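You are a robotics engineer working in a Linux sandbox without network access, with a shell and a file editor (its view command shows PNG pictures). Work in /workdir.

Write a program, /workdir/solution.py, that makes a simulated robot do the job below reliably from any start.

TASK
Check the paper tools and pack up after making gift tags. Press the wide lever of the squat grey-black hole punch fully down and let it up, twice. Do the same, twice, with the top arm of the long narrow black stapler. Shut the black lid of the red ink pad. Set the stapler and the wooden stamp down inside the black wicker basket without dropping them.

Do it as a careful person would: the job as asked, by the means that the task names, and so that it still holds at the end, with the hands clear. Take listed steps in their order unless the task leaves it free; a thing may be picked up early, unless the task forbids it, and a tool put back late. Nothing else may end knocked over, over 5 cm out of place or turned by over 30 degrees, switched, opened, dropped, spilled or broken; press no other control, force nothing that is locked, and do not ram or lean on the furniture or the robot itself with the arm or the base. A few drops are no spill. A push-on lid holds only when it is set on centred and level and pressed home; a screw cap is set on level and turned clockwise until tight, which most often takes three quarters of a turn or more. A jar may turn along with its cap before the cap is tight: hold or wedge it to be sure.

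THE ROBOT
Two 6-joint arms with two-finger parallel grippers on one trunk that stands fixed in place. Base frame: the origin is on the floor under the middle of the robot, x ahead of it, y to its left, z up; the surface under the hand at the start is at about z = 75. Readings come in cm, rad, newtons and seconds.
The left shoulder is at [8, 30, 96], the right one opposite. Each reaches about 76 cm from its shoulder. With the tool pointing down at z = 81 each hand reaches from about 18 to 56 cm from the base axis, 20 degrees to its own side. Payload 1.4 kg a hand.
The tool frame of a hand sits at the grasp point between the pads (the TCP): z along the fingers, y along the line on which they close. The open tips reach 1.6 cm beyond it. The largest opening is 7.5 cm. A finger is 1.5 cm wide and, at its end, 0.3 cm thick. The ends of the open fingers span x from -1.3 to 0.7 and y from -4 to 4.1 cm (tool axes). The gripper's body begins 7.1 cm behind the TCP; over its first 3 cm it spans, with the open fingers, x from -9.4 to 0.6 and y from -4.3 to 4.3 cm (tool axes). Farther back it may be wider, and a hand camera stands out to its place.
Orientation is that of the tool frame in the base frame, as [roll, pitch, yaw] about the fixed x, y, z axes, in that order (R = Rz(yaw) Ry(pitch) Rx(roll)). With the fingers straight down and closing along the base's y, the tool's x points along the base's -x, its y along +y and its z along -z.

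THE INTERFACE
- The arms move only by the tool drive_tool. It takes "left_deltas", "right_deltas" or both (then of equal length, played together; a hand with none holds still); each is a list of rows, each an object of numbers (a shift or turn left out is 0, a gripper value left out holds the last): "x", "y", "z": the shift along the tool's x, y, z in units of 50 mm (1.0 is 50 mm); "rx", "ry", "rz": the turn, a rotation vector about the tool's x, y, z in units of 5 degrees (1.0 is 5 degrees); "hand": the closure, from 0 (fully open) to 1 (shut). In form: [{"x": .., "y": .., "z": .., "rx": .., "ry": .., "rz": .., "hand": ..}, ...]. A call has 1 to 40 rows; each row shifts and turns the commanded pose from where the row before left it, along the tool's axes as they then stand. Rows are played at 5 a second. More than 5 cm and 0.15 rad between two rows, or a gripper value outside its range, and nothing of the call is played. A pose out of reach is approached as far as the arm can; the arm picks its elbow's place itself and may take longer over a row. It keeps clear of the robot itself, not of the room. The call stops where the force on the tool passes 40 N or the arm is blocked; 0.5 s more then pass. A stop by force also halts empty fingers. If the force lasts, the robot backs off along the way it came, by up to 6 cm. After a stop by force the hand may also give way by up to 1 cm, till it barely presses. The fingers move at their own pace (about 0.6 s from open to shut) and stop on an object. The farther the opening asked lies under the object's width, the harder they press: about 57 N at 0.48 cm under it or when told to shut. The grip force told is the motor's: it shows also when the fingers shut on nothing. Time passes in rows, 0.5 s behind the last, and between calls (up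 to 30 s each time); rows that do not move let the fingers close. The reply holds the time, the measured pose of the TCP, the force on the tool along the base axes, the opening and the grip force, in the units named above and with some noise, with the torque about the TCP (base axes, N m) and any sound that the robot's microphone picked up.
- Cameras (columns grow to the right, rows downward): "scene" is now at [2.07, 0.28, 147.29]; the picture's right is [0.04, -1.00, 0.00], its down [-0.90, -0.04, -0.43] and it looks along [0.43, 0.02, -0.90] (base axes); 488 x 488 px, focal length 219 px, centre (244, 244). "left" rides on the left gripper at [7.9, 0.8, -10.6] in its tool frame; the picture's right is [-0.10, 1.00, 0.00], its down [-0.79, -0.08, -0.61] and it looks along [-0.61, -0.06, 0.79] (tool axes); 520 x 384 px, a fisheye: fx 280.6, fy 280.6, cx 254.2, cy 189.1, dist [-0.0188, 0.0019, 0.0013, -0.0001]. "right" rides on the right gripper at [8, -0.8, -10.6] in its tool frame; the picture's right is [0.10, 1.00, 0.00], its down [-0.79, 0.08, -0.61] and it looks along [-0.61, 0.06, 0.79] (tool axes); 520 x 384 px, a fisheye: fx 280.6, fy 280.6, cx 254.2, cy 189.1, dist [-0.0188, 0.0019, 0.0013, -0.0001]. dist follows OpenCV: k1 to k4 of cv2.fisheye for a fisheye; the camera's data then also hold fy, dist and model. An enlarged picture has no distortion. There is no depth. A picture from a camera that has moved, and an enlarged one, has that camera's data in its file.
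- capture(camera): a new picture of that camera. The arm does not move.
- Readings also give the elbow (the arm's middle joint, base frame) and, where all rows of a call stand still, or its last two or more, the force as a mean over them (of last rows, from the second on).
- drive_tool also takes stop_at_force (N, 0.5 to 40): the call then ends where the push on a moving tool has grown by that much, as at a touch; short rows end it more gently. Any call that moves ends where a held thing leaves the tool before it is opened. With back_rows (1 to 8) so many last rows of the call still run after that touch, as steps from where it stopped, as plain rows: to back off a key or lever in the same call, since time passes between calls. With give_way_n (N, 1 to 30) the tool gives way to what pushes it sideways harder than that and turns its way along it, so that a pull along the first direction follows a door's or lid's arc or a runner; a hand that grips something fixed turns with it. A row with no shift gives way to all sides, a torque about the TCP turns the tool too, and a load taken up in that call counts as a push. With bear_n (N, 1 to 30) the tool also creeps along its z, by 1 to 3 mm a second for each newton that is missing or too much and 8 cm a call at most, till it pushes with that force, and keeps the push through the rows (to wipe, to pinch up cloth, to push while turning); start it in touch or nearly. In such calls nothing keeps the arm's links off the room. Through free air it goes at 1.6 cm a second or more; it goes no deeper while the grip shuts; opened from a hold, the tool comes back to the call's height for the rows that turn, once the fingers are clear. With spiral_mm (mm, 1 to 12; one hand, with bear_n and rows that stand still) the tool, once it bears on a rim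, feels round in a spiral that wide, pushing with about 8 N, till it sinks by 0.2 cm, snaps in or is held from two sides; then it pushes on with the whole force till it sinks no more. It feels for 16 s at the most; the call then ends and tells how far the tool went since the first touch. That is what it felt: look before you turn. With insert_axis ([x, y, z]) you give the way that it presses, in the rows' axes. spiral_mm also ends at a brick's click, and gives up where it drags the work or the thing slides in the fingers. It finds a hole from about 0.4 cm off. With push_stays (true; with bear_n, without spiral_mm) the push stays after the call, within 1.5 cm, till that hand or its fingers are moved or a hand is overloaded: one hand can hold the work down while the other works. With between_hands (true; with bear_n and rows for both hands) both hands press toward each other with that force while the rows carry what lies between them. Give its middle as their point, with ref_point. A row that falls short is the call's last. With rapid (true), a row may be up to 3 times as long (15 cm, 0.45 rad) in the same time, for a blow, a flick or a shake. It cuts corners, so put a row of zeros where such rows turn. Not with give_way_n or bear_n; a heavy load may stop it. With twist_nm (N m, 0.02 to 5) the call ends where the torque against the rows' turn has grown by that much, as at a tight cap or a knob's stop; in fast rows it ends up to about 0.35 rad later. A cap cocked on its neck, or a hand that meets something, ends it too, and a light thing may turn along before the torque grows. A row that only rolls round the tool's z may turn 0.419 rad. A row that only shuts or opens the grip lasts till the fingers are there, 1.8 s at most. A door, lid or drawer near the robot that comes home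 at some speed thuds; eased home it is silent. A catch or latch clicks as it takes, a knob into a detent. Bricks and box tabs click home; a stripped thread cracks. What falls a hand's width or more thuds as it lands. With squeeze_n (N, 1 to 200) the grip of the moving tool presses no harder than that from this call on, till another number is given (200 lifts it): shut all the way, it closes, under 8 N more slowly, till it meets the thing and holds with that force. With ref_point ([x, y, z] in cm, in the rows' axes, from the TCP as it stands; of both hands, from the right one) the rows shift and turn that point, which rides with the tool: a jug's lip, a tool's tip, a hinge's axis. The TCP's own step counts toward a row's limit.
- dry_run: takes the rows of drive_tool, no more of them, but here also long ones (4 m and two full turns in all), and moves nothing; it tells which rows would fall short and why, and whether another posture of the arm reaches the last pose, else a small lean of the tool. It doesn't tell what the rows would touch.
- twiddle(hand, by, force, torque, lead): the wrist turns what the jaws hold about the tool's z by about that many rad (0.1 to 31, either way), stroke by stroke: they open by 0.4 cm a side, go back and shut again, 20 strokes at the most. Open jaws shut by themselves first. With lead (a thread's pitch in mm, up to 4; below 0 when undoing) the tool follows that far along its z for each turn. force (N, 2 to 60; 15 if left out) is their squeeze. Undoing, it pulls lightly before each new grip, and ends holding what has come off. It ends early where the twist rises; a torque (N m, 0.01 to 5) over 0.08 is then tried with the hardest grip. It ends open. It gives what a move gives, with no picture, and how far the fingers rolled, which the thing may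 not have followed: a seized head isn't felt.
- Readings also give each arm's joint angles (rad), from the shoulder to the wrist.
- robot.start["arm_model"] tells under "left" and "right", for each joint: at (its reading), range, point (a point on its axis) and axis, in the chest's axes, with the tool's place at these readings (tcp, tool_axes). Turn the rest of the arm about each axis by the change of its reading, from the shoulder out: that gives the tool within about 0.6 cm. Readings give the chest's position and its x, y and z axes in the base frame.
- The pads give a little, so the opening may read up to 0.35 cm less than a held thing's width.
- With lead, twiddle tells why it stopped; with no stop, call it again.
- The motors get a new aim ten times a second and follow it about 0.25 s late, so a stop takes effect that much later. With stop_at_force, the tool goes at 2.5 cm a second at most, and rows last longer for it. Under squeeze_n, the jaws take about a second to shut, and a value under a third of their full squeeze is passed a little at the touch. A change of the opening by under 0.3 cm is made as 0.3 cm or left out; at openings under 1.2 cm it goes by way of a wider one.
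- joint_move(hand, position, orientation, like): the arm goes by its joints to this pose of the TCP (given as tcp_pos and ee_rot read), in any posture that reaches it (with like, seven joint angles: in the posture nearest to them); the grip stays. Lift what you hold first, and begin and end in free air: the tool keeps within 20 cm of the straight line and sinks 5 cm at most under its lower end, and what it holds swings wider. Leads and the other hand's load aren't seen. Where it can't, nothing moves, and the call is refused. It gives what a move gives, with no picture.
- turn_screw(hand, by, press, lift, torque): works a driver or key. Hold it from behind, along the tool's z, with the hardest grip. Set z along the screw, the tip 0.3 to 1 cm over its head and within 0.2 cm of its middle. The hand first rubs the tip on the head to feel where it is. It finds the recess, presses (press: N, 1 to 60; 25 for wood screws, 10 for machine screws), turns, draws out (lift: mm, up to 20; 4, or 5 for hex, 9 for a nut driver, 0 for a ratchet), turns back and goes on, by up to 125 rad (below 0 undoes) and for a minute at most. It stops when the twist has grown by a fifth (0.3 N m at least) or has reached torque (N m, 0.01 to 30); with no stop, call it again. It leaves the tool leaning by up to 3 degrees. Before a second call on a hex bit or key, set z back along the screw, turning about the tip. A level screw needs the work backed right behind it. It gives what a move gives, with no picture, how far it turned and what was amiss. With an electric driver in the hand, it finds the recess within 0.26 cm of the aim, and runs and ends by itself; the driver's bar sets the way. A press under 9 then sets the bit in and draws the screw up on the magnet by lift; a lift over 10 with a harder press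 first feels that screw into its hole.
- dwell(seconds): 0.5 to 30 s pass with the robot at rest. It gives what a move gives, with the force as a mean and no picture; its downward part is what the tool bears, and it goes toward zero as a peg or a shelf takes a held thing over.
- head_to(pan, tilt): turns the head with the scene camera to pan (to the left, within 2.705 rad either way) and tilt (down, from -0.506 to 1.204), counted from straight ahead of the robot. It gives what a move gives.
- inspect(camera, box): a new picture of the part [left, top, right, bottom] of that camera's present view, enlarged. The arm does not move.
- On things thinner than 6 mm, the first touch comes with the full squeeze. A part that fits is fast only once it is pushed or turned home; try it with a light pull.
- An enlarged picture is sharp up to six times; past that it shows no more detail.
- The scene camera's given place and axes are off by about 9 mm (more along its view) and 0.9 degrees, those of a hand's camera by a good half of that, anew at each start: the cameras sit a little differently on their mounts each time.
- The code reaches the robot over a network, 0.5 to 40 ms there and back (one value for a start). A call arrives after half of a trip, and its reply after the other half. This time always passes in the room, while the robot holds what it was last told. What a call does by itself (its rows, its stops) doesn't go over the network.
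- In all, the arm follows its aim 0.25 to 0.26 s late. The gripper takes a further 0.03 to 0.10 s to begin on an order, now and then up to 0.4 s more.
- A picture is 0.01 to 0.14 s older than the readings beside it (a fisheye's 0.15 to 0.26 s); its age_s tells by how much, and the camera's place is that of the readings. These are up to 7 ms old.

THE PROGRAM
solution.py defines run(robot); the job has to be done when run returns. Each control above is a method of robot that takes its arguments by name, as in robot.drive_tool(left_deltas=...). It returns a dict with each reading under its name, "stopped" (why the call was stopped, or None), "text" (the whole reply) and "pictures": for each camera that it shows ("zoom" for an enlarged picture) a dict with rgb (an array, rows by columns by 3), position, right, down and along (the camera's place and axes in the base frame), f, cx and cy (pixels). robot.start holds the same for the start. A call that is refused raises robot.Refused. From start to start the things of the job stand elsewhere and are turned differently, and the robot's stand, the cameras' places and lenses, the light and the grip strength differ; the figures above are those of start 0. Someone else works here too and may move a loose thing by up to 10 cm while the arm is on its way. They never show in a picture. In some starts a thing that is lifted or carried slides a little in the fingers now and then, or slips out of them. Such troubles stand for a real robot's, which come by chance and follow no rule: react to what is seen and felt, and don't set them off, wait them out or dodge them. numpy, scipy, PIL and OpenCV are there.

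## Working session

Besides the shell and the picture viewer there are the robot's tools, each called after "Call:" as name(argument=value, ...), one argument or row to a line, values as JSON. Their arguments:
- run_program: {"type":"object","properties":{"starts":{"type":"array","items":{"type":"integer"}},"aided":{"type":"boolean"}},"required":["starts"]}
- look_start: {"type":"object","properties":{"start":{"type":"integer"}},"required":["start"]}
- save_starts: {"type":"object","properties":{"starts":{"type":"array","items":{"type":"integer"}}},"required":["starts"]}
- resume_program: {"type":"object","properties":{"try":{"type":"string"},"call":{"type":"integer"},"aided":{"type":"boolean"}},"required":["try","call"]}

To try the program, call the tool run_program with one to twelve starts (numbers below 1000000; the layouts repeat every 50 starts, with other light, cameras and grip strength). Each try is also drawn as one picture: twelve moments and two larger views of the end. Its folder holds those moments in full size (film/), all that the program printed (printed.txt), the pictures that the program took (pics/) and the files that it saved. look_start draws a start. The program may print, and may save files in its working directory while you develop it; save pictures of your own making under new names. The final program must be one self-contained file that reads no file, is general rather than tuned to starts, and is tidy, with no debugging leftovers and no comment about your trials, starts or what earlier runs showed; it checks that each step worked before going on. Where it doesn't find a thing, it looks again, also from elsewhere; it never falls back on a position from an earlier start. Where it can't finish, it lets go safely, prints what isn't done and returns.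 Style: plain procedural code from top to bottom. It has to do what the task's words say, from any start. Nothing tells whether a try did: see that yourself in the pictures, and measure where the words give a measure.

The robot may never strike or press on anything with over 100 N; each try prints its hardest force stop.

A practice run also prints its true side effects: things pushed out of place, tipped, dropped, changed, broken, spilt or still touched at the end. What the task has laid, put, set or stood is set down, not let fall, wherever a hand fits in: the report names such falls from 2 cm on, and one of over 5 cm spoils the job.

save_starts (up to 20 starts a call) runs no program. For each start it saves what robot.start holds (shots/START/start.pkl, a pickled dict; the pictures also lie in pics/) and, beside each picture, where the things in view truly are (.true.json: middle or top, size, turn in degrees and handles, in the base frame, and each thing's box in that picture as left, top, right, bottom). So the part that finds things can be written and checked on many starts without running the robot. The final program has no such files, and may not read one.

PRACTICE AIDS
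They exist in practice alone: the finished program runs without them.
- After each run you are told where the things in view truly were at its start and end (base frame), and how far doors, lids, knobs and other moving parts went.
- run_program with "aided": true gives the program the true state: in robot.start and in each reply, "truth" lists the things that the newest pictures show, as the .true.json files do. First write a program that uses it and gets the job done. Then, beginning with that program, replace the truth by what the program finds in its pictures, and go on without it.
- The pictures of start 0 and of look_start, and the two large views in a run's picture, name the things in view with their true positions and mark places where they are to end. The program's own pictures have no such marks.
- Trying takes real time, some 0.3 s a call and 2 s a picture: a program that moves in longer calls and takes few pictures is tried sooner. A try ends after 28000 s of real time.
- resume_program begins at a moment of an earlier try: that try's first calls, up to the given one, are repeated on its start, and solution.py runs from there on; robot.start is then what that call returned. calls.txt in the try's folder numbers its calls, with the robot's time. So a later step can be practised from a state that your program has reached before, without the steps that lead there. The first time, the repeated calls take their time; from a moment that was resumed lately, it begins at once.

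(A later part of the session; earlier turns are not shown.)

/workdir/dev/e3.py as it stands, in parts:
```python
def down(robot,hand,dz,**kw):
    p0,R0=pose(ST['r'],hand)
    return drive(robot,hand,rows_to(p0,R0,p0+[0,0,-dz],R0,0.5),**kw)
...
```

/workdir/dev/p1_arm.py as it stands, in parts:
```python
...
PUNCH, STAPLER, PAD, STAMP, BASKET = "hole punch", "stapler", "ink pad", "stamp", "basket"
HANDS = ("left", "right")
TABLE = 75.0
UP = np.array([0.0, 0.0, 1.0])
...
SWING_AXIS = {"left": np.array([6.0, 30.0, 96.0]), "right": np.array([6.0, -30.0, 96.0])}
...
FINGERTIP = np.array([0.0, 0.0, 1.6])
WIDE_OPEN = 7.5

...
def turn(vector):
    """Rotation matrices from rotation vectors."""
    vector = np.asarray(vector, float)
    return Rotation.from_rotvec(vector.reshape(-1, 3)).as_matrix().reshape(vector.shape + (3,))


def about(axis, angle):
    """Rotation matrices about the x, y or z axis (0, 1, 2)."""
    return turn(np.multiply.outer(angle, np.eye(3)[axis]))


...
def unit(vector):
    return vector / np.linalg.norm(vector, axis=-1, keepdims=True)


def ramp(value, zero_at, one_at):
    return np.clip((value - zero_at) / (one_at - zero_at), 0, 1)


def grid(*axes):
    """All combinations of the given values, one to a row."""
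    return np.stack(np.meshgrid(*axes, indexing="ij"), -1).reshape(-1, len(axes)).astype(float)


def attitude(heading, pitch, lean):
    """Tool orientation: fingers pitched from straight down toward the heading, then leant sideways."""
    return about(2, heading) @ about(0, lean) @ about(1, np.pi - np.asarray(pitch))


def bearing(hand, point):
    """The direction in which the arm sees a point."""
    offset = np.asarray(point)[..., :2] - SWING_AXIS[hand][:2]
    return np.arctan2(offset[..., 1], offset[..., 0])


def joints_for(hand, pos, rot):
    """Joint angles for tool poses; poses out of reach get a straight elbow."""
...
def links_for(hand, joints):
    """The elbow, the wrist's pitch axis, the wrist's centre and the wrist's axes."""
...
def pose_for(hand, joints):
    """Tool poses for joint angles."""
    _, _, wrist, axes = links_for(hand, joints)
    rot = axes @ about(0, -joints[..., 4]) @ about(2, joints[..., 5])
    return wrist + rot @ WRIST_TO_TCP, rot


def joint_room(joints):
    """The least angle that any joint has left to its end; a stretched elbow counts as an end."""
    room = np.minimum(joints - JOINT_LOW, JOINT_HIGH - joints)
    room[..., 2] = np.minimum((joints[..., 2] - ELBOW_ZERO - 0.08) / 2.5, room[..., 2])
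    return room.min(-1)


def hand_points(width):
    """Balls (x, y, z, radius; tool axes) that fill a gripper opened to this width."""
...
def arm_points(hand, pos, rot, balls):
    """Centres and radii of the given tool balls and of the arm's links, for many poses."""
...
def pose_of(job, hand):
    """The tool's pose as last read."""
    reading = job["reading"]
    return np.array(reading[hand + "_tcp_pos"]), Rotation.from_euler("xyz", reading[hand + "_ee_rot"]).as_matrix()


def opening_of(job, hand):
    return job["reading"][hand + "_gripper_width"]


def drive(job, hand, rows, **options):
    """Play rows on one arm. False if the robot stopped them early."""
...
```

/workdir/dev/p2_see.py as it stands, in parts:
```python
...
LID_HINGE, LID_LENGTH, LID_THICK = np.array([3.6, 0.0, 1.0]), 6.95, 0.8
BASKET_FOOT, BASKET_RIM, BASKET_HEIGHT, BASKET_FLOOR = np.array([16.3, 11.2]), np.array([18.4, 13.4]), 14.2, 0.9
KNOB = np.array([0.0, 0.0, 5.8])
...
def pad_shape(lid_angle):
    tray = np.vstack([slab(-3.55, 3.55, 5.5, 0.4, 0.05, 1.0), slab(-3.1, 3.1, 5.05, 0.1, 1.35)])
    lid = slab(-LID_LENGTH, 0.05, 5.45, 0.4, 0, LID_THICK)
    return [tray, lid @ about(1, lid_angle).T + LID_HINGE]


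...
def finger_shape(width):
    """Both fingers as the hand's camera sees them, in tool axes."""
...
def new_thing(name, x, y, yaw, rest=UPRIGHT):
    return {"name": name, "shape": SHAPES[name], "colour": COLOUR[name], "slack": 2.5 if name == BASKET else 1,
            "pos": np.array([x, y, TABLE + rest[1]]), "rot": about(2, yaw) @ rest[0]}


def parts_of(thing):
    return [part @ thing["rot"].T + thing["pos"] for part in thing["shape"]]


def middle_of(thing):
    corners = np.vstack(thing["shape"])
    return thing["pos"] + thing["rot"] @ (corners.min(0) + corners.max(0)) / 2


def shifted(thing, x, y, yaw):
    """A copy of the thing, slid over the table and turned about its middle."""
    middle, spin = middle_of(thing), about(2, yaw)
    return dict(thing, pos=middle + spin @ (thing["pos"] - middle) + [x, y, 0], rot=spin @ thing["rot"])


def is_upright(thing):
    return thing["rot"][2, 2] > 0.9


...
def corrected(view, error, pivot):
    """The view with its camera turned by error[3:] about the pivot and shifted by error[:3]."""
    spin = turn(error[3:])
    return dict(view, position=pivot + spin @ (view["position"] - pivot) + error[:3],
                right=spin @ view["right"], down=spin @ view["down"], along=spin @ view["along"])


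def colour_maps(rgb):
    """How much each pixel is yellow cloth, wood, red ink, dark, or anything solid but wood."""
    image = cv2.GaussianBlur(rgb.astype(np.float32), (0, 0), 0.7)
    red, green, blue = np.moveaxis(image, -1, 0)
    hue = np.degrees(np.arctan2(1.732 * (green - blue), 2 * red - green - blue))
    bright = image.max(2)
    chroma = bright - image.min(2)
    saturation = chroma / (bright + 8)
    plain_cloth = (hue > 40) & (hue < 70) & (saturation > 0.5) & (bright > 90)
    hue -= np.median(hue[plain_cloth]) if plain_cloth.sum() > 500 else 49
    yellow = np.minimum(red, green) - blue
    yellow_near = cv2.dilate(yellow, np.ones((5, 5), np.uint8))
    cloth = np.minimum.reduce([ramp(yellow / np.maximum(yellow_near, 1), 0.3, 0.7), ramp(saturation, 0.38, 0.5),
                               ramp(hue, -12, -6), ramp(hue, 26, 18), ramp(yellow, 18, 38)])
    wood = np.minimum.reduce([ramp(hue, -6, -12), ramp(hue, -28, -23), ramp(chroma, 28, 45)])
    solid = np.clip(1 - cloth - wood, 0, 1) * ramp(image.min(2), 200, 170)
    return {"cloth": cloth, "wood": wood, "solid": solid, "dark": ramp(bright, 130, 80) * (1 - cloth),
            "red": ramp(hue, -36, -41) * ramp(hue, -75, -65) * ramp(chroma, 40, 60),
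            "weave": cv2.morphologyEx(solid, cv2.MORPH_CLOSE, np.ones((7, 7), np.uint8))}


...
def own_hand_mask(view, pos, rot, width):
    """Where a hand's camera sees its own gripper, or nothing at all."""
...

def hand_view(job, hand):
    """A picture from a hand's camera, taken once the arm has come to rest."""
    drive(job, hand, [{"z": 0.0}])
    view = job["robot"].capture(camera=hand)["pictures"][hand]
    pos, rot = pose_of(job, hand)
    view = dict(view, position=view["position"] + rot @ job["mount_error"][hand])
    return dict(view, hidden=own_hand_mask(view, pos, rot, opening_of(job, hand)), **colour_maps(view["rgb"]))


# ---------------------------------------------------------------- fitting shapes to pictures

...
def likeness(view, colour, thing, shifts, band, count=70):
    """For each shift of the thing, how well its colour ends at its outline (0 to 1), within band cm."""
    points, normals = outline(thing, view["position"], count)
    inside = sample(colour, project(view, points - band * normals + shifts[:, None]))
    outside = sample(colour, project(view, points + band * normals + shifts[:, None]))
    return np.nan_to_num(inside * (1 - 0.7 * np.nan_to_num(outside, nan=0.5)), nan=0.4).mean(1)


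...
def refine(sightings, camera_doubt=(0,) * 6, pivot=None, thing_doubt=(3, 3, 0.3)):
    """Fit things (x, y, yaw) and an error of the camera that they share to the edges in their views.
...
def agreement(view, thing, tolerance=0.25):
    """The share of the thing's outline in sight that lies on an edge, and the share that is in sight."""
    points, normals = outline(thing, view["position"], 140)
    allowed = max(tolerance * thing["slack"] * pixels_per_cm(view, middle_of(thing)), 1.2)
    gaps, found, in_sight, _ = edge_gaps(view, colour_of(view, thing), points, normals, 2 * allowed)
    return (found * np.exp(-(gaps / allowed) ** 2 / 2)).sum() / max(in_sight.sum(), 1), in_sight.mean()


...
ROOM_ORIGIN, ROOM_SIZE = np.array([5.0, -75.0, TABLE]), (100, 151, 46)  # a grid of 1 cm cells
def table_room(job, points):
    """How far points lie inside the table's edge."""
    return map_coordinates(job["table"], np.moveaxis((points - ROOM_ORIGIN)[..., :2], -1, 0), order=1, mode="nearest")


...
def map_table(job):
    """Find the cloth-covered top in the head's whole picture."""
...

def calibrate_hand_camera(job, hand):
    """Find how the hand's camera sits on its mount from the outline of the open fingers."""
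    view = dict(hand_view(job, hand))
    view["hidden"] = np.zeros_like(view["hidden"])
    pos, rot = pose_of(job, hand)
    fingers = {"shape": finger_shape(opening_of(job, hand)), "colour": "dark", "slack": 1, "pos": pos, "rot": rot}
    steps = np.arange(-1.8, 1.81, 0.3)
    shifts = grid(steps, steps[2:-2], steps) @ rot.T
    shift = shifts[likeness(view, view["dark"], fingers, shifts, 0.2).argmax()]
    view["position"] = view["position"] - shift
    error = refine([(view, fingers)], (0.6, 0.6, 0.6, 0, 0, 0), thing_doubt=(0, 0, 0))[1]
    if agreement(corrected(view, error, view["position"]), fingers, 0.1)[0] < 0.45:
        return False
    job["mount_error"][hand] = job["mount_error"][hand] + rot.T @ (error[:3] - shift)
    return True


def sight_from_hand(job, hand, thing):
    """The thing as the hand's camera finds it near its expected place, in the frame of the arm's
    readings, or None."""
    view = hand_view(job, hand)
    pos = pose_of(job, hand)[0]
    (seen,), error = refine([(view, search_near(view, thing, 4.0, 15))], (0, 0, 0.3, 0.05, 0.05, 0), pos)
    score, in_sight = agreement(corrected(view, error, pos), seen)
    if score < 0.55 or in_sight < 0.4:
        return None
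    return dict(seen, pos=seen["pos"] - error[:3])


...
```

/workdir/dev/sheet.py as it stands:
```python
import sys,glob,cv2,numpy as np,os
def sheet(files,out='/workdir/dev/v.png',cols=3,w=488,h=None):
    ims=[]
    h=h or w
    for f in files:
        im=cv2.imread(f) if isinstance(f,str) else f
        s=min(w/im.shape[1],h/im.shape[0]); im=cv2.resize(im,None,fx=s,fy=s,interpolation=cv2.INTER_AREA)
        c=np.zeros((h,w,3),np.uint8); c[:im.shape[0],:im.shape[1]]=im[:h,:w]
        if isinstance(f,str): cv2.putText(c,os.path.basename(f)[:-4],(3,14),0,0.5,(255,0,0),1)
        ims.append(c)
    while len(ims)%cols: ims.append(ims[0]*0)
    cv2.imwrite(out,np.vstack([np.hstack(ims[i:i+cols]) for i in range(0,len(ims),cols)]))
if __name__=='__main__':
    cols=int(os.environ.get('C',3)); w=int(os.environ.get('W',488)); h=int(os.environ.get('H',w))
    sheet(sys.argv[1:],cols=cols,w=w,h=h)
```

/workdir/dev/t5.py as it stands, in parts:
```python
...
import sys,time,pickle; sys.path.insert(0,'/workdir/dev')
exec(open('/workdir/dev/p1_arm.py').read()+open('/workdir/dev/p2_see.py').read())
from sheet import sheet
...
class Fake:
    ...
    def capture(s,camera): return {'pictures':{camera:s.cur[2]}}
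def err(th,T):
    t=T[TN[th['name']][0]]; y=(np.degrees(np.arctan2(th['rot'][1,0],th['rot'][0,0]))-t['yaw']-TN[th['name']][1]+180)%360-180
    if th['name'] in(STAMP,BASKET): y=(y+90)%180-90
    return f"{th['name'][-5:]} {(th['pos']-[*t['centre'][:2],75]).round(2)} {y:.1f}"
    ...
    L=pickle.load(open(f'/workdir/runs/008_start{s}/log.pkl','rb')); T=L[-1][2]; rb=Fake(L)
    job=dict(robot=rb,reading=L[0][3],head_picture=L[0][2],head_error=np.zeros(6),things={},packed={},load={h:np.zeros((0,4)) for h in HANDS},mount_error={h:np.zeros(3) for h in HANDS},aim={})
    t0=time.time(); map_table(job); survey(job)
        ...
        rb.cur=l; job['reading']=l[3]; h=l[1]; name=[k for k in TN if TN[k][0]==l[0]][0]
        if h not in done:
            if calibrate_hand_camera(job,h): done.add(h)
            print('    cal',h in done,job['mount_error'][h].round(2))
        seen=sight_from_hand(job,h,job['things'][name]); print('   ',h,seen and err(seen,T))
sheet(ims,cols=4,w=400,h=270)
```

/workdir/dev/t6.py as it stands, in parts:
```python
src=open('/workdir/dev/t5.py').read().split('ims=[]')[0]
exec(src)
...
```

View /workdir/dev/v.png

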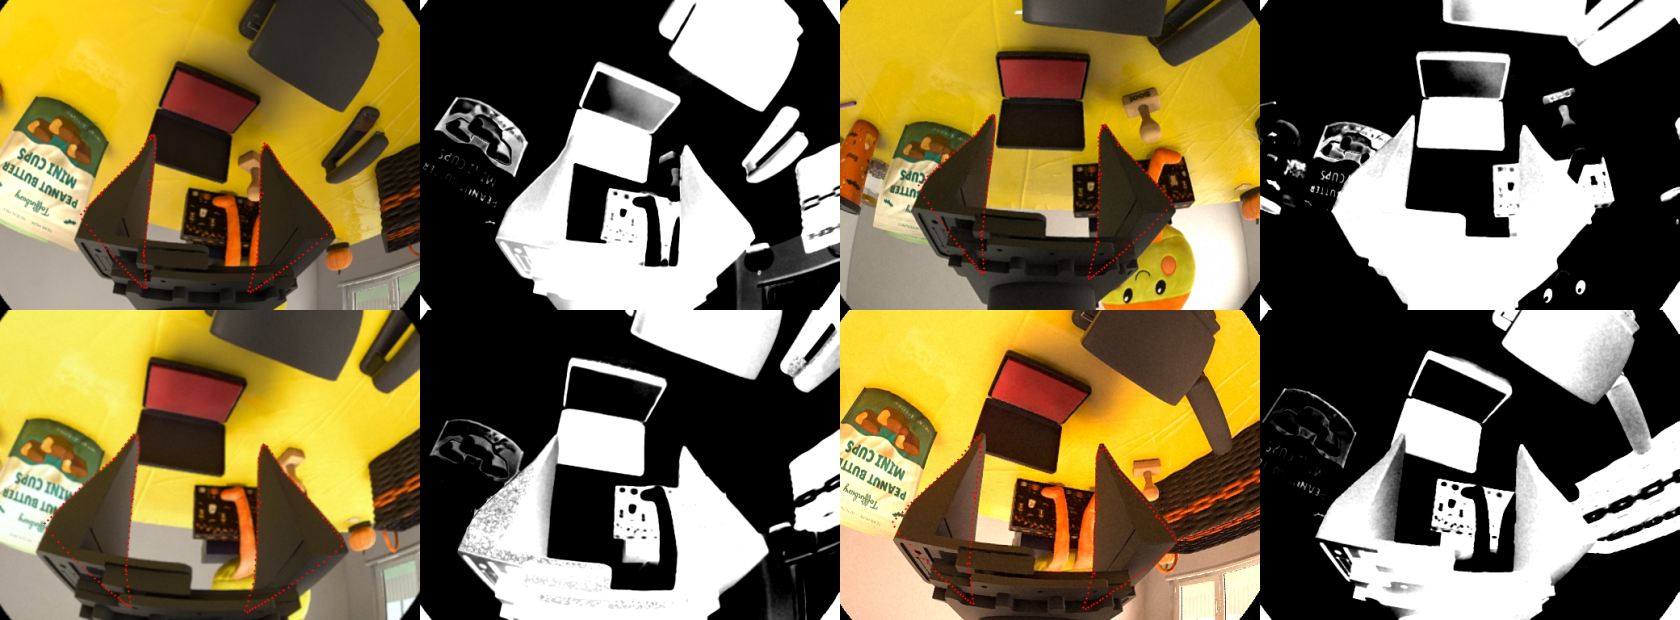

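```bash
cd /workdir; python3 - <<'EOF'
s=open('dev/p2_see.py').read()
a=s.index('def hand_view'); b=s.index('# ---------------------------------------------------------------- fitting shapes')
s=s[:a].rstrip()+'\n\n\n'+s[b:]
s=s.replace('"dark": ramp(bright, 130, 80) * (1 - cloth),','\n            "dark": ramp(bright / np.percentile(bright, 90), 0.7, 0.45) * (1 - cloth),').replace('"solid": solid, \n','"solid": solid,\n')
a=s.index('def calibrate_hand_camera'); b=s.index('def sight_from_hand')
s=s[:a]+'''def camera_mount(view, pos, rot, width):
    """How well the open fingers' outline fits, and how far it shows the camera to sit off its given place."""
    fingers = {"shape": finger_shape(width), "colour": "dark", "slack": 1, "pos": pos, "rot": rot}
    steps = np.arange(-1.8, 1.81, 0.3)
    shifts = grid(steps, steps[2:-2], steps) @ rot.T
    shift = shifts[likeness(view, view["dark"], fingers, shifts, 0.2).argmax()]
    view = dict(view, position=view["position"] - shift, hidden=np.zeros(view["dark"].shape, bool))
    error = refine([(view, fingers)], (0.6, 0.6, 0.6, 0, 0, 0), thing_doubt=(0, 0, 0))[1]
    return agreement(corrected(view, error, view["position"]), fingers, 0.1)[0], rot.T @ (error[:3] - shift)


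def hand_view(job, hand):
    """A picture from a hand's camera, taken once the arm has come to rest."""
    drive(job, hand, [{"z": 0.0}])
    view = job["robot"].capture(camera=hand)["pictures"][hand]
    view = dict(view, **colour_maps(view["rgb"]))
    pos, rot = pose_of(job, hand)
    width = opening_of(job, hand)
    if width > WIDE_OPEN - 0.3:
        job["mount"][hand] = max(job["mount"][hand], camera_mount(view, pos, rot, width), key=lambda fit: fit[0])
    view["position"] = view["position"] + rot @ job["mount"][hand][1]
    return dict(view, hidden=own_hand_mask(view, pos, rot, width))


'''+s[b:]
open('dev/p2_see.py','w').write(s)
t=open('dev/t5.py').read()
t=t.replace("mount_error={h:np.zeros(3) for h in HANDS}","mount={h:(0.25,np.zeros(3)) for h in HANDS}")
a=t.index("        if h not in done:"); b=t.index("        seen=sight")
t=t[:a]+t[b:]
t=t.replace("print('   ',h,seen and err(seen,T))","print('   ',h,round(job['mount'][h][0],2),job['mount'][h][1].round(1),seen and err(seen,T))")
open('dev/t5.py','w').write(t)
EOF
cat > dev/p3_plan.py <<'EOF'

# ---------------------------------------------------------------- room to move

OUT_OF_QUESTION = 100.0  # poses that cost this much are out of reach or run into something


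def box_distance(points, low, high):
    beyond = np.maximum(low - points, points - high)
    return np.linalg.norm(np.maximum(beyond, 0), axis=-1) + np.minimum(beyond.max(-1), 0)


def basket_depth(basket, points):
    """How far points lie inside the outer face of the basket's wall."""
    local = (points - basket["pos"]) @ basket["rot"]
    half = BASKET_FOOT + (BASKET_RIM - BASKET_FOOT) * ramp(local[..., 2:], 0, BASKET_HEIGHT) - 2
    return 2 - box_distance(local[..., :2], -half, half)


def distance_to(thing, points):
    local = (points - thing["pos"]) @ thing["rot"]
    if thing["name"] != BASKET:
        return np.min([box_distance(local, part.min(0), part.max(0)) for part in thing["shape"]], 0)
    aside, above = np.abs(basket_depth(thing, points) - 0.6) - 0.6, local[..., 2] - BASKET_HEIGHT
    wall = np.where(above > 0, np.hypot(np.maximum(aside, 0), above), aside)
    handle = np.hypot(np.abs(local[..., 0]) - 17.8, np.hypot(local[..., 1], np.maximum(above, 0)) - 5.3) - 0.6
    return np.minimum(wall, np.maximum(handle, -above))


def all_but(job, name):
    return [thing for thing in job["things"].values() if thing["name"] != name]


def clutter_distance(job, points):
    return map_coordinates(job["clutter"], np.moveaxis(points - ROOM_ORIGIN, -1, 0), order=1, mode="nearest")


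def strain(job, hand, pos, rot, things, width, load=NO_LOAD, margin=0.0):
    """The cost of tool poses: for joints near their ends, and for coming near things, clutter or the table."""
    room = joint_room(joints_for(hand, pos, rot))
    cost = 5 * ramp(room, 0.2, 0.02) ** 2 + OUT_OF_QUESTION * (room < 0.02) * (1.02 - room)
    within = np.flatnonzero(room > -0.1)
    centres, radii = arm_points(hand, pos[within], rot[within], np.vstack([load, hand_points(width)]))
    doubt = np.minimum(0.06 * np.linalg.norm(centres - pos[within, None], axis=-1), 1.0)
    gaps = np.full(doubt.shape, 9.0)
    for thing in things:
        near = np.linalg.norm(centres - middle_of(thing), axis=-1) < (34 if thing["name"] == BASKET else 17)
        gaps[near] = np.minimum(gaps[near], distance_to(thing, centres[near]))
    gaps -= radii
    height = (centres[..., 2] - TABLE - radii - doubt)[:, len(load):].min(1)
    clutter = (clutter_distance(job, centres) - radii - doubt).min(1)
    cost[within] += (3 * np.maximum(2 + margin - (gaps - doubt).min(1), 0) ** 2 + 8 * np.maximum(1 - height, 0) ** 2
                     + 1.5 * np.clip(2 + margin - clutter, 0, 6) ** 2
                     + OUT_OF_QUESTION * ((gaps.min(1) < 0.1) | (height < 0)))
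    return cost


def raised(hand, pos, rot, lifts):
    """Poses above the given one, pitched or drawn in no more than the joints demand."""
    pitch, back = grid(np.radians(np.arange(0, 61, 3)), np.arange(0, 15, 1.5)).T
    outward = about(2, bearing(hand, pos))[:, 0]
    rots = turn(pitch[:, None] * np.cross(outward, UP)) @ rot
    places = pos + np.multiply.outer(lifts, UP)[:, None] - back[:, None] * outward
    wanted = min(0.08, joint_room(joints_for(hand, pos[None], rot[None]))[0])
    room = joint_room(joints_for(hand, places, np.broadcast_to(rots, places.shape + (3,))))
    best = (6 * pitch + 0.7 * back + 300 * np.maximum(wanted - room, 0)).argmin(1)
    return places[np.arange(len(lifts)), best], rots[best]


def swing(hand, first, last):
    """Poses from first to last with the joints turning evenly, and without a dip on the way."""
    ends = joints_for(hand, np.array([first[0], last[0]]), np.array([first[1], last[1]]))
    count = int(max(np.linalg.norm(last[0] - first[0]) / 2.5, np.abs(ends[1] - ends[0]).max() / 0.1)) + 2
    pos, rot = pose_for(hand, np.linspace(ends[0], ends[1], count))
    pos[:, 2] = np.maximum(pos[:, 2], np.linspace(first[0][2], last[0][2], count))
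    return pos, rot


def plan_route(job, hand, goal, things):
    """Up, across and down to the goal, no higher than needed. Gives the cost and the poses."""
    start, width, load = job["aim"][hand], opening_of(job, hand), job["load"][hand]
    routes = []
    for level in TABLE + np.arange(0, 38, 3):
        (up_pos, up_rot), (down_pos, down_rot) = (
            raised(hand, *end, np.linspace(0, level - end[0][2], int((level - end[0][2]) / 3) + 2)
                   if level > end[0][2] else np.zeros(1)) for end in (start, goal))
        across = swing(hand, (up_pos[-1], up_rot[-1]), (down_pos[-1], down_rot[-1]))
        pos = np.concatenate([up_pos[1:], across[0][1:], down_pos[-2::-1]])
        rot = np.concatenate([up_rot[1:], across[1][1:], down_rot[-2::-1]])
        length = np.linalg.norm(np.diff(np.vstack([start[0], pos]), axis=0), axis=1).sum()
        margin = min(0.25 * np.linalg.norm(goal[0] - start[0]), 2.5)
        cost = (strain(job, hand, pos, rot, things, width, load).max()
                + 0.5 * strain(job, hand, *across, things, width, load, margin).max())
        routes.append((cost + 0.15 * length, list(zip(pos, rot))))
    return min(routes, key=lambda route: route[0])


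# ---------------------------------------------------------------- choosing poses

# For each lever: where to press, a point on its axis, and how far it turns about y.
LEVERS = {PUNCH: (np.array([3.2, 0, 7.1]), np.array([-2.9, 0, 3.4]), np.radians(16)),
          STAPLER: (np.array([-4.3, 0, 5.9]), np.array([5.85, 0, 2.4]), np.radians(-9))}


def plan_look(job, hand, thing, rot):
    """A pose close to the thing from which the hand's camera sees it whole."""
    aside, away, up = grid([-2, 0, 2, 4], np.arange(5, 19, 1.5), [0, 3, 6]).T
    pos = middle_of(thing) - aside[:, None] * rot[:, 0] - away[:, None] * rot[:, 2] + up[:, None] * UP
    corners = (np.vstack(parts_of(thing)) - pos[:, None]) @ rot
    slope = (8 - corners[..., 0]) / (corners[..., 2] + 10.6)
    unseen = ((slope < 0.08) | (slope > 1.4)).mean(1)
    cost = strain(job, hand, pos, np.tile(rot, (len(pos), 1, 1)), all_but(job, None), WIDE_OPEN, margin=1.0)
    return pos[(cost + 25 * unseen + 0.6 * np.linalg.norm(pos - middle_of(thing), axis=1)).argmin()], rot


def plan_press(job, hand, name):
    """How to stand the shut fingers on a lever: under the wrist, so that the push goes straight down."""
    thing = job["things"][name]
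    grip, axis, angle = LEVERS[name]
    top, bottom = (thing["pos"] + thing["rot"] @ (axis + about(1, a) @ (grip - axis)) for a in (0.0, angle))
    heading, pitch, lean = np.radians(grid(np.arange(-90, 91, 15), np.arange(-10, 46, 3), np.arange(-30, 31, 6))).T
    rot = attitude(bearing(hand, top) + heading, pitch, lean)
    pos = bottom - rot @ FINGERTIP
    wrist = links_for(hand, joints_for(hand, pos, rot))[1]
    cost = 0.04 * ((wrist - bottom)[:, :2] ** 2).sum(1) + np.abs(heading) + 4 * (1 + rot[:, 2, 2])
    cost += np.maximum(*(strain(job, hand, pos + lift * UP, rot, all_but(job, name), 0.0) for lift in (0, 4)))
    return {"cost": cost.min(), "hand": hand, "rot": rot[cost.argmin()], "top": top, "bottom": bottom}


def plan_lid(job, hand):
    """A sweep of the shut fingers that hooks the lid from behind and follows it down."""
    pad = job["things"][PAD]
    angles = np.linspace(pad["lid"] + 0.3, 0, 13)
    side, heading, first, last = grid([-2, 0, 2], np.radians(np.arange(-45, 46, 15)),
                                      np.radians(np.arange(0, 61, 5)), np.radians(np.arange(0, 46, 5))).T[..., None]
    pitch = last + (first - last) * np.linspace(1, 0, len(angles))
    rot = attitude(np.arctan2(pad["rot"][1, 0], pad["rot"][0, 0]) + heading + 0 * pitch, pitch, 0 * pitch)
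    lid = pad["rot"] @ about(1, angles)
    edge = pad["pos"] + pad["rot"] @ LID_HINGE + lid @ [-LID_LENGTH, 0, LID_THICK] + side[..., None] * pad["rot"][:, 1]
    fingers = rot[..., 2]
    on_edge = (fingers * lid[..., 2]).sum(-1, keepdims=True) > 0
    pos = edge + 2.2 * np.where(on_edge, fingers, lid[..., 0]) - rot @ (FINGERTIP + [0.4, 0, 0])
    some = slice(None, None, 3)
    cost = strain(job, hand, pos[:, some].reshape(-1, 3), rot[:, some].reshape(-1, 3, 3), all_but(job, PAD), 0.0)
    cost = cost.reshape(len(pos), -1).max(1) + (0.3 * np.abs(side) + 2 * np.abs(heading) + 3 * first + 4 * last)[:, 0]
    best = cost.argmin()
    return {"cost": cost[best], "hand": hand, "rot": rot[best, 0], "sweep": list(zip(pos[best], rot[best]))}


def load_of(thing, pos, rot):
    """Balls, in tool axes, on the corners and edges of a held thing."""
    boxes = [grid(np.linspace(low[0], high[0], int((high[0] - low[0]) / 3.5) + 2), *zip(low[1:], high[1:]))
             for low, high in ((part.min(0), part.max(0)) for part in thing["shape"][::2])]
    points = (np.vstack(boxes) @ thing["rot"].T + thing["pos"] - pos) @ rot
    return np.c_[points, np.zeros(len(points))]


def plan_grasps(job, hand, thing):
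    """The best grasp for each pitch of the fingers: the stapler across its arm, the stamp by its knob."""
    upright = is_upright(thing)
    if thing["name"] == STAPLER:
        point, width = (np.array([0.3, 0, 4.5]), 3.5) if upright else (np.array([1.0, 0, 2.7]), 5.3)
    else:
        point, width = KNOB, 2.9
    point = thing["pos"] + thing["rot"] @ point
    if thing["name"] == STAMP and upright:
        headings, leans, lean_cost = bearing(hand, point) + np.radians(np.arange(-90, 91, 15)), np.arange(-40, 41, 10), 12
    else:
        length = thing["rot"][:, 0 if thing["name"] == STAPLER else 2]
        headings, leans, lean_cost = np.arctan2(length[1], length[0]) + [0, np.pi], np.arange(-24, 25, 4), 120
    heading, pitch, lean, depth, spare = grid(headings, np.radians(np.arange(-40, 66, 5)), np.radians(leans),
                                              [-1.2, -0.4, 0.4], [2.0, 3.4]).T
    rot = attitude(heading, pitch, lean)
    pos = point - np.einsum("nij,nj->ni", rot, np.c_[0.4 * depth - 0.35, 0 * depth, depth])
    cost = lean_cost * lean ** 2 + 2 * pitch ** 2 + 1.5 * (3.4 - spare)
    cost += 3 * (depth + (1.2 if thing["name"] == STAPLER else 0.6)) ** 2
    openings = np.minimum(width + spare, WIDE_OPEN)
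    for opening in np.unique(openings):
        these = np.flatnonzero(openings == opening)
        cost[these] += np.maximum(*(strain(job, hand, pos[these] - back * rot[these, :, 2], rot[these],
                                           all_but(job, thing["name"]), opening) for back in (0, 3.5)))
    best = [np.flatnonzero(pitch == value)[cost[pitch == value].argmin()] for value in np.unique(pitch)]
    return [{"cost": cost[i], "hand": hand, "pos": pos[i], "rot": rot[i], "opening": openings[i], "width": width}
            for i in sorted(best, key=lambda i: cost[i]) if cost[i] < OUT_OF_QUESTION]


def plan_placings(job, thing, grasp, spots, spot_cost, count):
    """The best few ways to set the grasped thing down on one of the spots, the way down included."""
    hand, middle, others = grasp["hand"], middle_of(thing), all_but(job, thing["name"])
    index, yaw = grid(np.arange(len(spots)), np.radians(np.arange(0, 360, 15))).T
    index, spin = index.astype(int), about(2, yaw)
    shifts = spots[index] - [middle[0], middle[1], TABLE]
    pos, rot = middle + shifts + spin @ (grasp["pos"] - middle), spin @ grasp["rot"]
    load, opening = load_of(thing, grasp["pos"], grasp["rot"]), grasp["width"] + 2
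    liking = spot_cost(spots[index], spin @ thing["rot"])
    cost = liking + strain(job, hand, pos, rot, others, opening, load, 1.0)
    placings = []
    for i in np.argsort(cost)[:4 * count]:
        column = raised(hand, pos[i], rot[i], np.arange(3, 19 if spots[0, 2] > TABLE else 7, 3.0))
        way_down = strain(job, hand, *column, others, opening, load, 1.0).max()
        placed = shifted(thing, *shifts[i, :2], yaw[i])
        placings.append({"cost": max(cost[i], liking[i] + way_down), "pos": pos[i], "rot": rot[i],
                         "thing": dict(placed, pos=placed["pos"] + shifts[i, 2] * UP)})
    return sorted(placings, key=lambda placing: placing["cost"])[:count]


def plan_into_basket(job, thing, grasp):
    """Where in the basket to set the thing; the first thing goes toward one end, to leave room."""
    basket = job["things"][BASKET]
    spots = grid(np.arange(-12, 12.1, 2), np.arange(-6, 6.1, 2), [BASKET_FLOOR]) @ basket["rot"].T + basket["pos"]
    spots[:, 2] = TABLE + BASKET_FLOOR

    def spot_cost(places, _):
        return 4 * ramp(np.abs((places - basket["pos"]) @ basket["rot"][:, 0]), 6, 0) * (not job["packed"])

    return plan_placings(job, thing, grasp, spots, spot_cost, 2)[0]


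def plan_onto_table(job, thing, grasp, count):
    """Free places on the table from which the arm on the basket's side can take the thing with ease."""
    basket = job["things"][BASKET]
    packer = min(HANDS, key=lambda hand: np.linalg.norm(basket["pos"] - SWING_AXIS[hand]))
    spots = grid(np.arange(28, 70, 2.5), np.arange(-30, 31, 2.5), [TABLE])
    spots = spots[(table_room(job, spots) > 4) & (basket_depth(basket, spots) < -5)]
    corners = np.vstack(thing["shape"])[::4]

    def spot_cost(places, rots):
        offset = (places - SWING_AXIS[packer])[:, :2]
        askew = 1 - (unit(offset) * rots[:, :2, 0]).sum(1) ** 2
        edge = table_room(job, places[:, None] + corners @ rots.transpose(0, 2, 1)).min(1)
        return (0.03 * np.maximum(np.linalg.norm(offset, axis=1) - 42, 0) ** 2 + 3 * np.maximum(4 - edge, 0) ** 2
                + 6 * askew * (thing["name"] == STAPLER) + 6 * ramp(distance_to(basket, places + 12 * UP), 11, 3))

    return plan_placings(job, thing, grasp, spots, spot_cost, count)


def plan_direct(job, thing, hands):
    """The best grasp and placing that take the thing straight into the basket."""
    best = {"cost": np.inf}
    for hand in hands:
        for grasp in plan_grasps(job, hand, thing)[:10]:
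            if grasp["cost"] < best["cost"]:
                placing = plan_into_basket(job, thing, grasp)
                if grasp["cost"] + placing["cost"] < best["cost"]:
                    best = dict(grasp, cost=grasp["cost"] + placing["cost"], placing=placing, to_basket=True)
    return best


def plan_carry(job, name, hands):
    """Straight into the basket if that is easy, else first to a better place on the table."""
    thing = job["things"][name]
    best = plan_direct(job, thing, hands)
    for hand in hands:
        for grasp in plan_grasps(job, hand, thing)[:2]:
            if grasp["cost"] + 12 < best["cost"]:
                for placing in plan_onto_table(job, thing, grasp, 2):
                    cost = grasp["cost"] + placing["cost"] + 6
                    if cost < best["cost"]:
                        cost += plan_direct(job, placing["thing"], HANDS)["cost"]
                    if cost < best["cost"]:
                        best = dict(grasp, cost=cost, placing=placing, to_basket=False)
    return best
EOF
sed -i 's/^WIDE_OPEN = 7.5/WIDE_OPEN = 7.5\nNO_LOAD = np.zeros((0, 4))/' dev/p1_arm.py
cat > dev/t7.py <<'EOF'
# offline planning test on the true layouts
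import sys,time,pickle,json,glob; sys.path.insert(0,'/workdir/dev')
exec(''.join(open(f'/workdir/dev/{f}.py').read() for f in('p1_arm','p2_see','p3_plan')))
TN={PUNCH:('hole punch',-90),STAPLER:('stapler',0),PAD:('ink pad',90),STAMP:('boo stamp',0),BASKET:('boo basket',0)}
d=json.load(open(glob.glob('/workdir/shots/0/pics/*scene.true.json')[0])); print(type(d), str(d)[:900])
S=pickle.load(open('/workdir/shots/0/start.pkl','rb'))
job=dict(reading=S)
for h in HANDS:
    pos,rot=pose_of(job,h); q=joints_for(h,pos[None],rot[None]); print(q.round(3),S[h+'_joint angles'],pose_for(h,q)[0]-pos,abs(pose_for(h,q)[1]-rot).max(),links_for(h,q)[0],S[h+'_elbow'])
print(attitude(0.,0.3,0.).round(2))
EOF
python3 dev/t7.py; python3 dev/t5.py | grep -v asket
```

```text
<class 'dict'> {'time_s': 0.0, 'things': [{'name': 'hole punch lever', 'centre': [38.0, -20.0, 80.8], 'handles': [[40.7, -20.0, 82.2]], 'moves': 'turns', 'axis': [0.0, 1.0, 0.0], 'pivot': [34.1, -20.0, 78.4], 'now': -0.0, 'shut_open': [0.0, 16.0], 'box': [293, 225, 325, 250]}, {'name': 'stapler arm', 'centre': [48.2, -5.5, 79.1], 'handles': [[48.2, -9.6, 80.6]], 'moves': 'turns', 'axis': [1.0, 0.0, 0.0], 'pivot': [48.2, 0.3, 77.4], 'now': -0.0, 'shut_open': [0.0, 9.0], 'box': [247, 208, 285, 218]}, {'name': 'ink pad lid', 'centre': [56.9, -24.0, 79.4], 'handles': [[57.2, -24.0, 82.9]], 'moves': 'turns', 'axis': [0.0, 1.0, 0.0], 'pivot': [55.6, -24.0, 76.0], 'now': 100.0, 'shut_open': [0.0, 180.0], 'box': [298, 187, 331, 204]}, {'name': 'stapler', 'centre': [48.2, -5.6, 76.6], 'size': [15.0, 3.8, 3.2], 'yaw': 90.0, 'tilt': 0, 'foot_top_z': [75.0, 78.2], 'box': [246, 215, 285, 224]}, {'name': 'boo basket
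[[ 0.005  0.465  1.627  1.049 -0.009  0.003]] [-0.005, 0.466, 0.0, 1.627, 1.049, 1.562, -0.003] [[7.10542736e-15 0.00000000e+00 0.00000000e+00]] 3.3306690738754696e-16 [[ 19.84524093  30.06903808 119.59335053]] [19.8, 30.08, 119.6]
[[-0.005  0.467  1.63   1.043 -0.008 -0.003]] [-0.005, 0.466, 0.0, 1.63, 1.044, 1.578, -0.003] [[ 0.00000000e+00  3.55271368e-15 -1.42108547e-14]] 1.1102230246251565e-16 [[ 19.87522287 -30.06950267 119.57827278]] [19.89, -30.09, 119.61]
[[-0.96  0.    0.3 ]
 [ 0.    1.    0.  ]
 [-0.3   0.   -0.96]]
    right 0.32 [ 1.2 -0.4 -0.7] punch [-0.1   0.6   0.53] -2.5
    right 0.46 [ 1.2 -0.4 -0.8] k pad [-0.18  0.44  0.51] -3.5
    right 0.46 [ 1.2 -0.4 -0.8] stamp [0.12 0.79 0.38] -1.1
    left 0.41 [-0.   0.3  0. ] apler [ 0.49 -0.85  0.21] -3.0
    right 0.36 [ 0.2 -0.2 -1.9] punch [-0.86  0.15  0.26] 1.0
    right 0.36 [ 0.3 -0.2 -1.8] k pad [ 0.1   0.04 -0.05] 1.0
    right 0.39 [ 0.2 -0.2 -1.8] apler [0.1  0.19 0.33] 1.1
    right 0.4 [ 0.3 -0.2 -1.8] stamp [1.01 0.16 0.01] 1.1
    right 0.4 [ 0.3 -0.2 -1.8] stamp [-0.18 -0.02  0.14] -0.1
    right 0.35 [-0.1  0.1  0.3] punch [-0.53  0.09  0.36] -0.4
    right 0.42 [-0.1  0.1  0.4] k pad [-0.1   0.06  0.  ] -0.2
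    left 0.39 [-0.9 -0.1  0.6] apler [ 0.03 -0.31  0.29] -0.9
    right 0.44 [-0.4  0.3  0.5] punch [ 0.34 -0.54 -0.05] 3.3
    right 0.44 [-0.3  0.3  0.5] k pad [ 0.66  0.6  -0.24] -0.6
    right 0.44 [-0.3  0.3  0.5] apler [ 0.57  0.26 -0.04] 3.0
    right 0.45 [-0.4  0.4  0.4] stamp [-0.06 -0.59  0.18] 0.4
    left 0.42 [ 0.1  0.4 -0.3] apler [ 0.16 -1.86  0.04] -3.1
    right 0.4 [-1.2 -0.4  0.6] punch [-0.12  0.    0.27] 0.3
    right 0.42 [-1.2 -0.4  0.5] k pad [-0.1   0.3   0.09] -0.6
    right 0.42 [-1.2 -0.4  0.5] apler [-0.06  0.12  0.57] 0.5
    right 0.42 [-1.2 -0.4  0.5] stamp [ 0.   -0.3   0.34] 1.4
    right 0.42 [-1.2 -0.4  0.5] stamp [-0.05 -0.1   0.32] 1.7
    left 0.44 [-0.4 -0.2  0.2] apler [-0.8  -0.92  0.27] -1.3
    right 0.25 [-0.4 -0.   1.1] punch [ 1.34  0.15 -1.45] -3.9
    right 0.48 [ 0.3  0.2 -0.6] k pad [ 0.6  -0.22 -0.06] -4.5
    right 0.48 [ 0.3  0.2 -0.6] stamp [-1.29 -1.39 -0.04] -1.7
    left 0.36 [-0.   0.2 -0.9] apler [-1.02 -0.38 -0.2 ] -6.6
    right 0.39 [0.1 0.3 0.1] punch [-0.75 -0.51 -0.03] -2.1
    right 0.47 [0.2 0.3 0.1] k pad [-0.12 -0.28 -0.33] -3.2
    right 0.47 [0.2 0.3 0.1] apler [-0.03 -0.65  0.09] -2.8
    right 0.47 [0.2 0.3 0.1] stamp [ 0.72 -1.04 -0.47] -0.9
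    right 0.47 [0.2 0.3 0.1] stamp [ 0.67 -0.79 -0.49] 0.3
    left 0.44 [-0.   0.5  0.1] apler [0.03 0.28 0.13] 2.1
    right 0.42 [-0.1  0.4 -0.6] punch [-0.13  0.07  0.24] 0.8
    right 0.45 [-0.1  0.5 -0.6] k pad [ 0.07  0.13 -0.05] 0.5
    right 0.45 [-0.1  0.5 -0.6] apler [-0.11  0.57  0.27] 0.3
    right 0.45 [-0.1  0.5 -0.6] stamp [0.02 0.05 0.47] 1.4
    left 0.39 [-0.  -0.3 -0.3] apler [-0.02  0.36  0.3 ] -3.3
```

```bash
cd /workdir; cat > dev/t7.py <<'EOF'
# offline planning test on the true layouts
import sys,time,pickle,json,glob; sys.path.insert(0,'/workdir/dev')
exec(''.join(open(f'/workdir/dev/{f}.py').read() for f in('p1_arm','p2_see','p3_plan')))
TN={PUNCH:('hole punch',-90),STAPLER:('stapler',0),PAD:('ink pad',90),STAMP:('boo stamp',0),BASKET:('boo basket',0)}
def layout(s):
    T={}
    for f in glob.glob(f'/workdir/shots/{s}/pics/*.true.json'): T.update({t['name']:t for t in json.load(open(f))['things']})
    S=pickle.load(open(f'/workdir/shots/{s}/start.pkl','rb'))
    job=dict(reading=S,head_picture=S['pictures']['scene'],head_error=np.zeros(6),packed={},load={h:NO_LOAD for h in HANDS})
    map_table(job)
    job['things']={n:new_thing(n,*T[k]['centre'][:2],np.radians(T[k]['yaw']+o)) for n,(k,o) in TN.items()}
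    job['things'][PAD]['lid']=np.radians(100)
    cells=grid(*map(np.arange,ROOM_SIZE))+ROOM_ORIGIN; filled=np.zeros(len(cells),bool)
    for k,t in T.items():
        if 'size' in t and k not in [v[0] for v in TN.values()] and t['centre'][2]>75 and max(t['size'])<60:
            sz=np.array(t['size'])/2*[.85,.85,1]
            filled|=(np.abs((cells-t['centre'])@about(2,np.radians(t['yaw'])))<sz).all(1)
    filled=filled.reshape(ROOM_SIZE); filled[-1,-1,0]=True
    job['clutter']=distance_transform_edt(~filled).astype(np.float32)-.5
    return job,T
def tilt(rot): return int(np.degrees(np.arccos(-rot[2,2])))
if __name__=='__main__':
  for s in map(int,sys.argv[1:]):
    job,T=layout(s); t0=time.time(); out=[]
    for n in (PUNCH,STAPLER):
        p=min((plan_press(job,h,n) for h in HANDS),key=lambda p:p['cost']); out.append(f"{p['hand'][0]}{p['cost']:.0f}/{tilt(p['rot'])}")
    p=min((plan_lid(job,h) for h in HANDS),key=lambda p:p['cost']); out.append(f"lid {p['hand'][0]}{p['cost']:.0f}/{tilt(p['rot'])}>{tilt(p['sweep'][-1][1])}")
    job['things'][PAD]['shape']=pad_shape(0.)
    for n in (STAPLER,STAMP):
        out.append('|')
        for k in range(3):
            p=plan_carry(job,n,HANDS)
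            if p['cost']==np.inf: out.append('NONE'); break
            out.append(f"{p['hand'][0]}{p['cost']:.0f}({p['placing']['cost']:.0f})/{tilt(p['rot'])}{'B' if p['to_basket'] else str(p['placing']['thing']['pos'][:2].round().astype(int))}")
            job['things'][n]=p['placing']['thing']
            if p['to_basket']: job['packed'][n]=1; break
    print(s,' '.join(out),f'{time.time()-t0:.0f}s',flush=True)
EOF
export OMP_NUM_THREADS=1; (python3 dev/t7.py $(seq 0 14) > /tmp/a.txt 2>&1 & python3 dev/t7.py $(seq 15 29) > /tmp/b.txt 2>&1; wait); cat /tmp/a.txt /tmp/b.txt
```

```text
0 r0/8 r0/8 lid r1/20>0 | r11(1)/25[38 -5] l2(1)/20B | l12(10)/31B 12s
1 r0/10 l1/17 lid r5/50>25 | l2(1)/30B | l13(0)/59[40 12] l2(2)/20B 15s
2 r0/8 r0/8 lid r5/45>20 | l2(1)/25B | l11(9)/55B 6s
3 r0/8 r0/8 lid r5/40>20 | l3(1)/45B | r10(1)/35[43  0] l3(2)/9B 15s
4 r0/8 l1/12 lid r5/45>20 | r13(3)/10[48  0] l3(2)/15B | l15(2)/60[43  0] l2(2)/4B 22s
5 r0/8 l1/18 lid r2/29>9 | l6(1)/50B | l3(2)/45B 5s
6 r0/8 r0/8 lid r5/45>20 | l2(1)/25B | l13(0)/59[43 10] l3(2)/4B 15s
7 r0/8 r0/8 lid r5/45>20 | l7(2)/16B | l13(10)/54B 6s
8 r0/8 l0/8 lid r2/25>4 | l1(1)/15B | l3(2)/14B 6s
9 r0/8 l0/10 lid r2/25>4 | l2(1)/3B | l3(2)/14B 5s
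10 r0/8 l0/14 lid r1/20>0 | l1(1)/15B | l6(3)/39B 6s
11 r0/8 r0/10 lid r1/20>0 | l2(1)/15B | l4(1)/35B 6s
12 r0/8 l0/12 lid r3/35>15 | l4(4)/4B | l8(3)/24B 7s
13 r0/8 r0/8 lid r2/29>9 | l3(2)/20B | l11(9)/54B 7s
14 r0/8 r2/22 lid r5/45>20 | l3(1)/20B | l12(7)/55B 5s
15 r0/8 r0/8 lid r1/20>0 | l4(2)/15B | l3(2)/30B 6s
16 r0/8 r0/8 lid r5/45>20 | l2(2)/25B | r14(3)/45[46 -5] l3(2)/25B 16s
17 r0/8 r0/8 lid r2/29>9 | l7(1)/25B | l5(1)/33B 7s
18 r0/8 l0/8 lid r3/35>9 | l3(3)/0B | l9(4)/44B 7s
19 r0/8 r1/17 lid r3/35>9 | l1(1)/15B | l3(2)/35B 7s
20 r0/8 l1/17 lid r3/35>15 | r11(2)/25[43  5] l2(1)/20B | l8(3)/44B 10s
21 r0/8 l0/9 lid r1/20>0 | l2(1)/35B | l11(0)/50[33 -5] l3(3)/9B 17s
22 r0/8 l0/8 lid r3/35>9 | l4(1)/15B | l10(5)/41B 5s
23 r0/8 r0/8 lid r3/35>9 | l2(1)/20B | l9(8)/35B 6s
24 r0/8 l0/8 lid r5/45>20 | l2(1)/29B | l12(11)/36B 7s
25 r0/8 l0/9 lid r2/29>9 | l9(3)/6B | l5(4)/50B 6s
26 r0/8 l2/20 lid r5/45>20 | r15(4)/40[48  0] l2(1)/35B | l12(1)/59[40  0] l3(3)/4B 22s
27 r0/8 r0/8 lid r1/20>0 | l2(1)/9B | l4(2)/36B 7s
28 r0/8 l0/8 lid r2/29>9 | l2(2)/20B | l8(5)/27B 7s
29 r0/8 r0/8 lid r1/20>0 | l3(1)/25B | l4(3)/45B 5s
```

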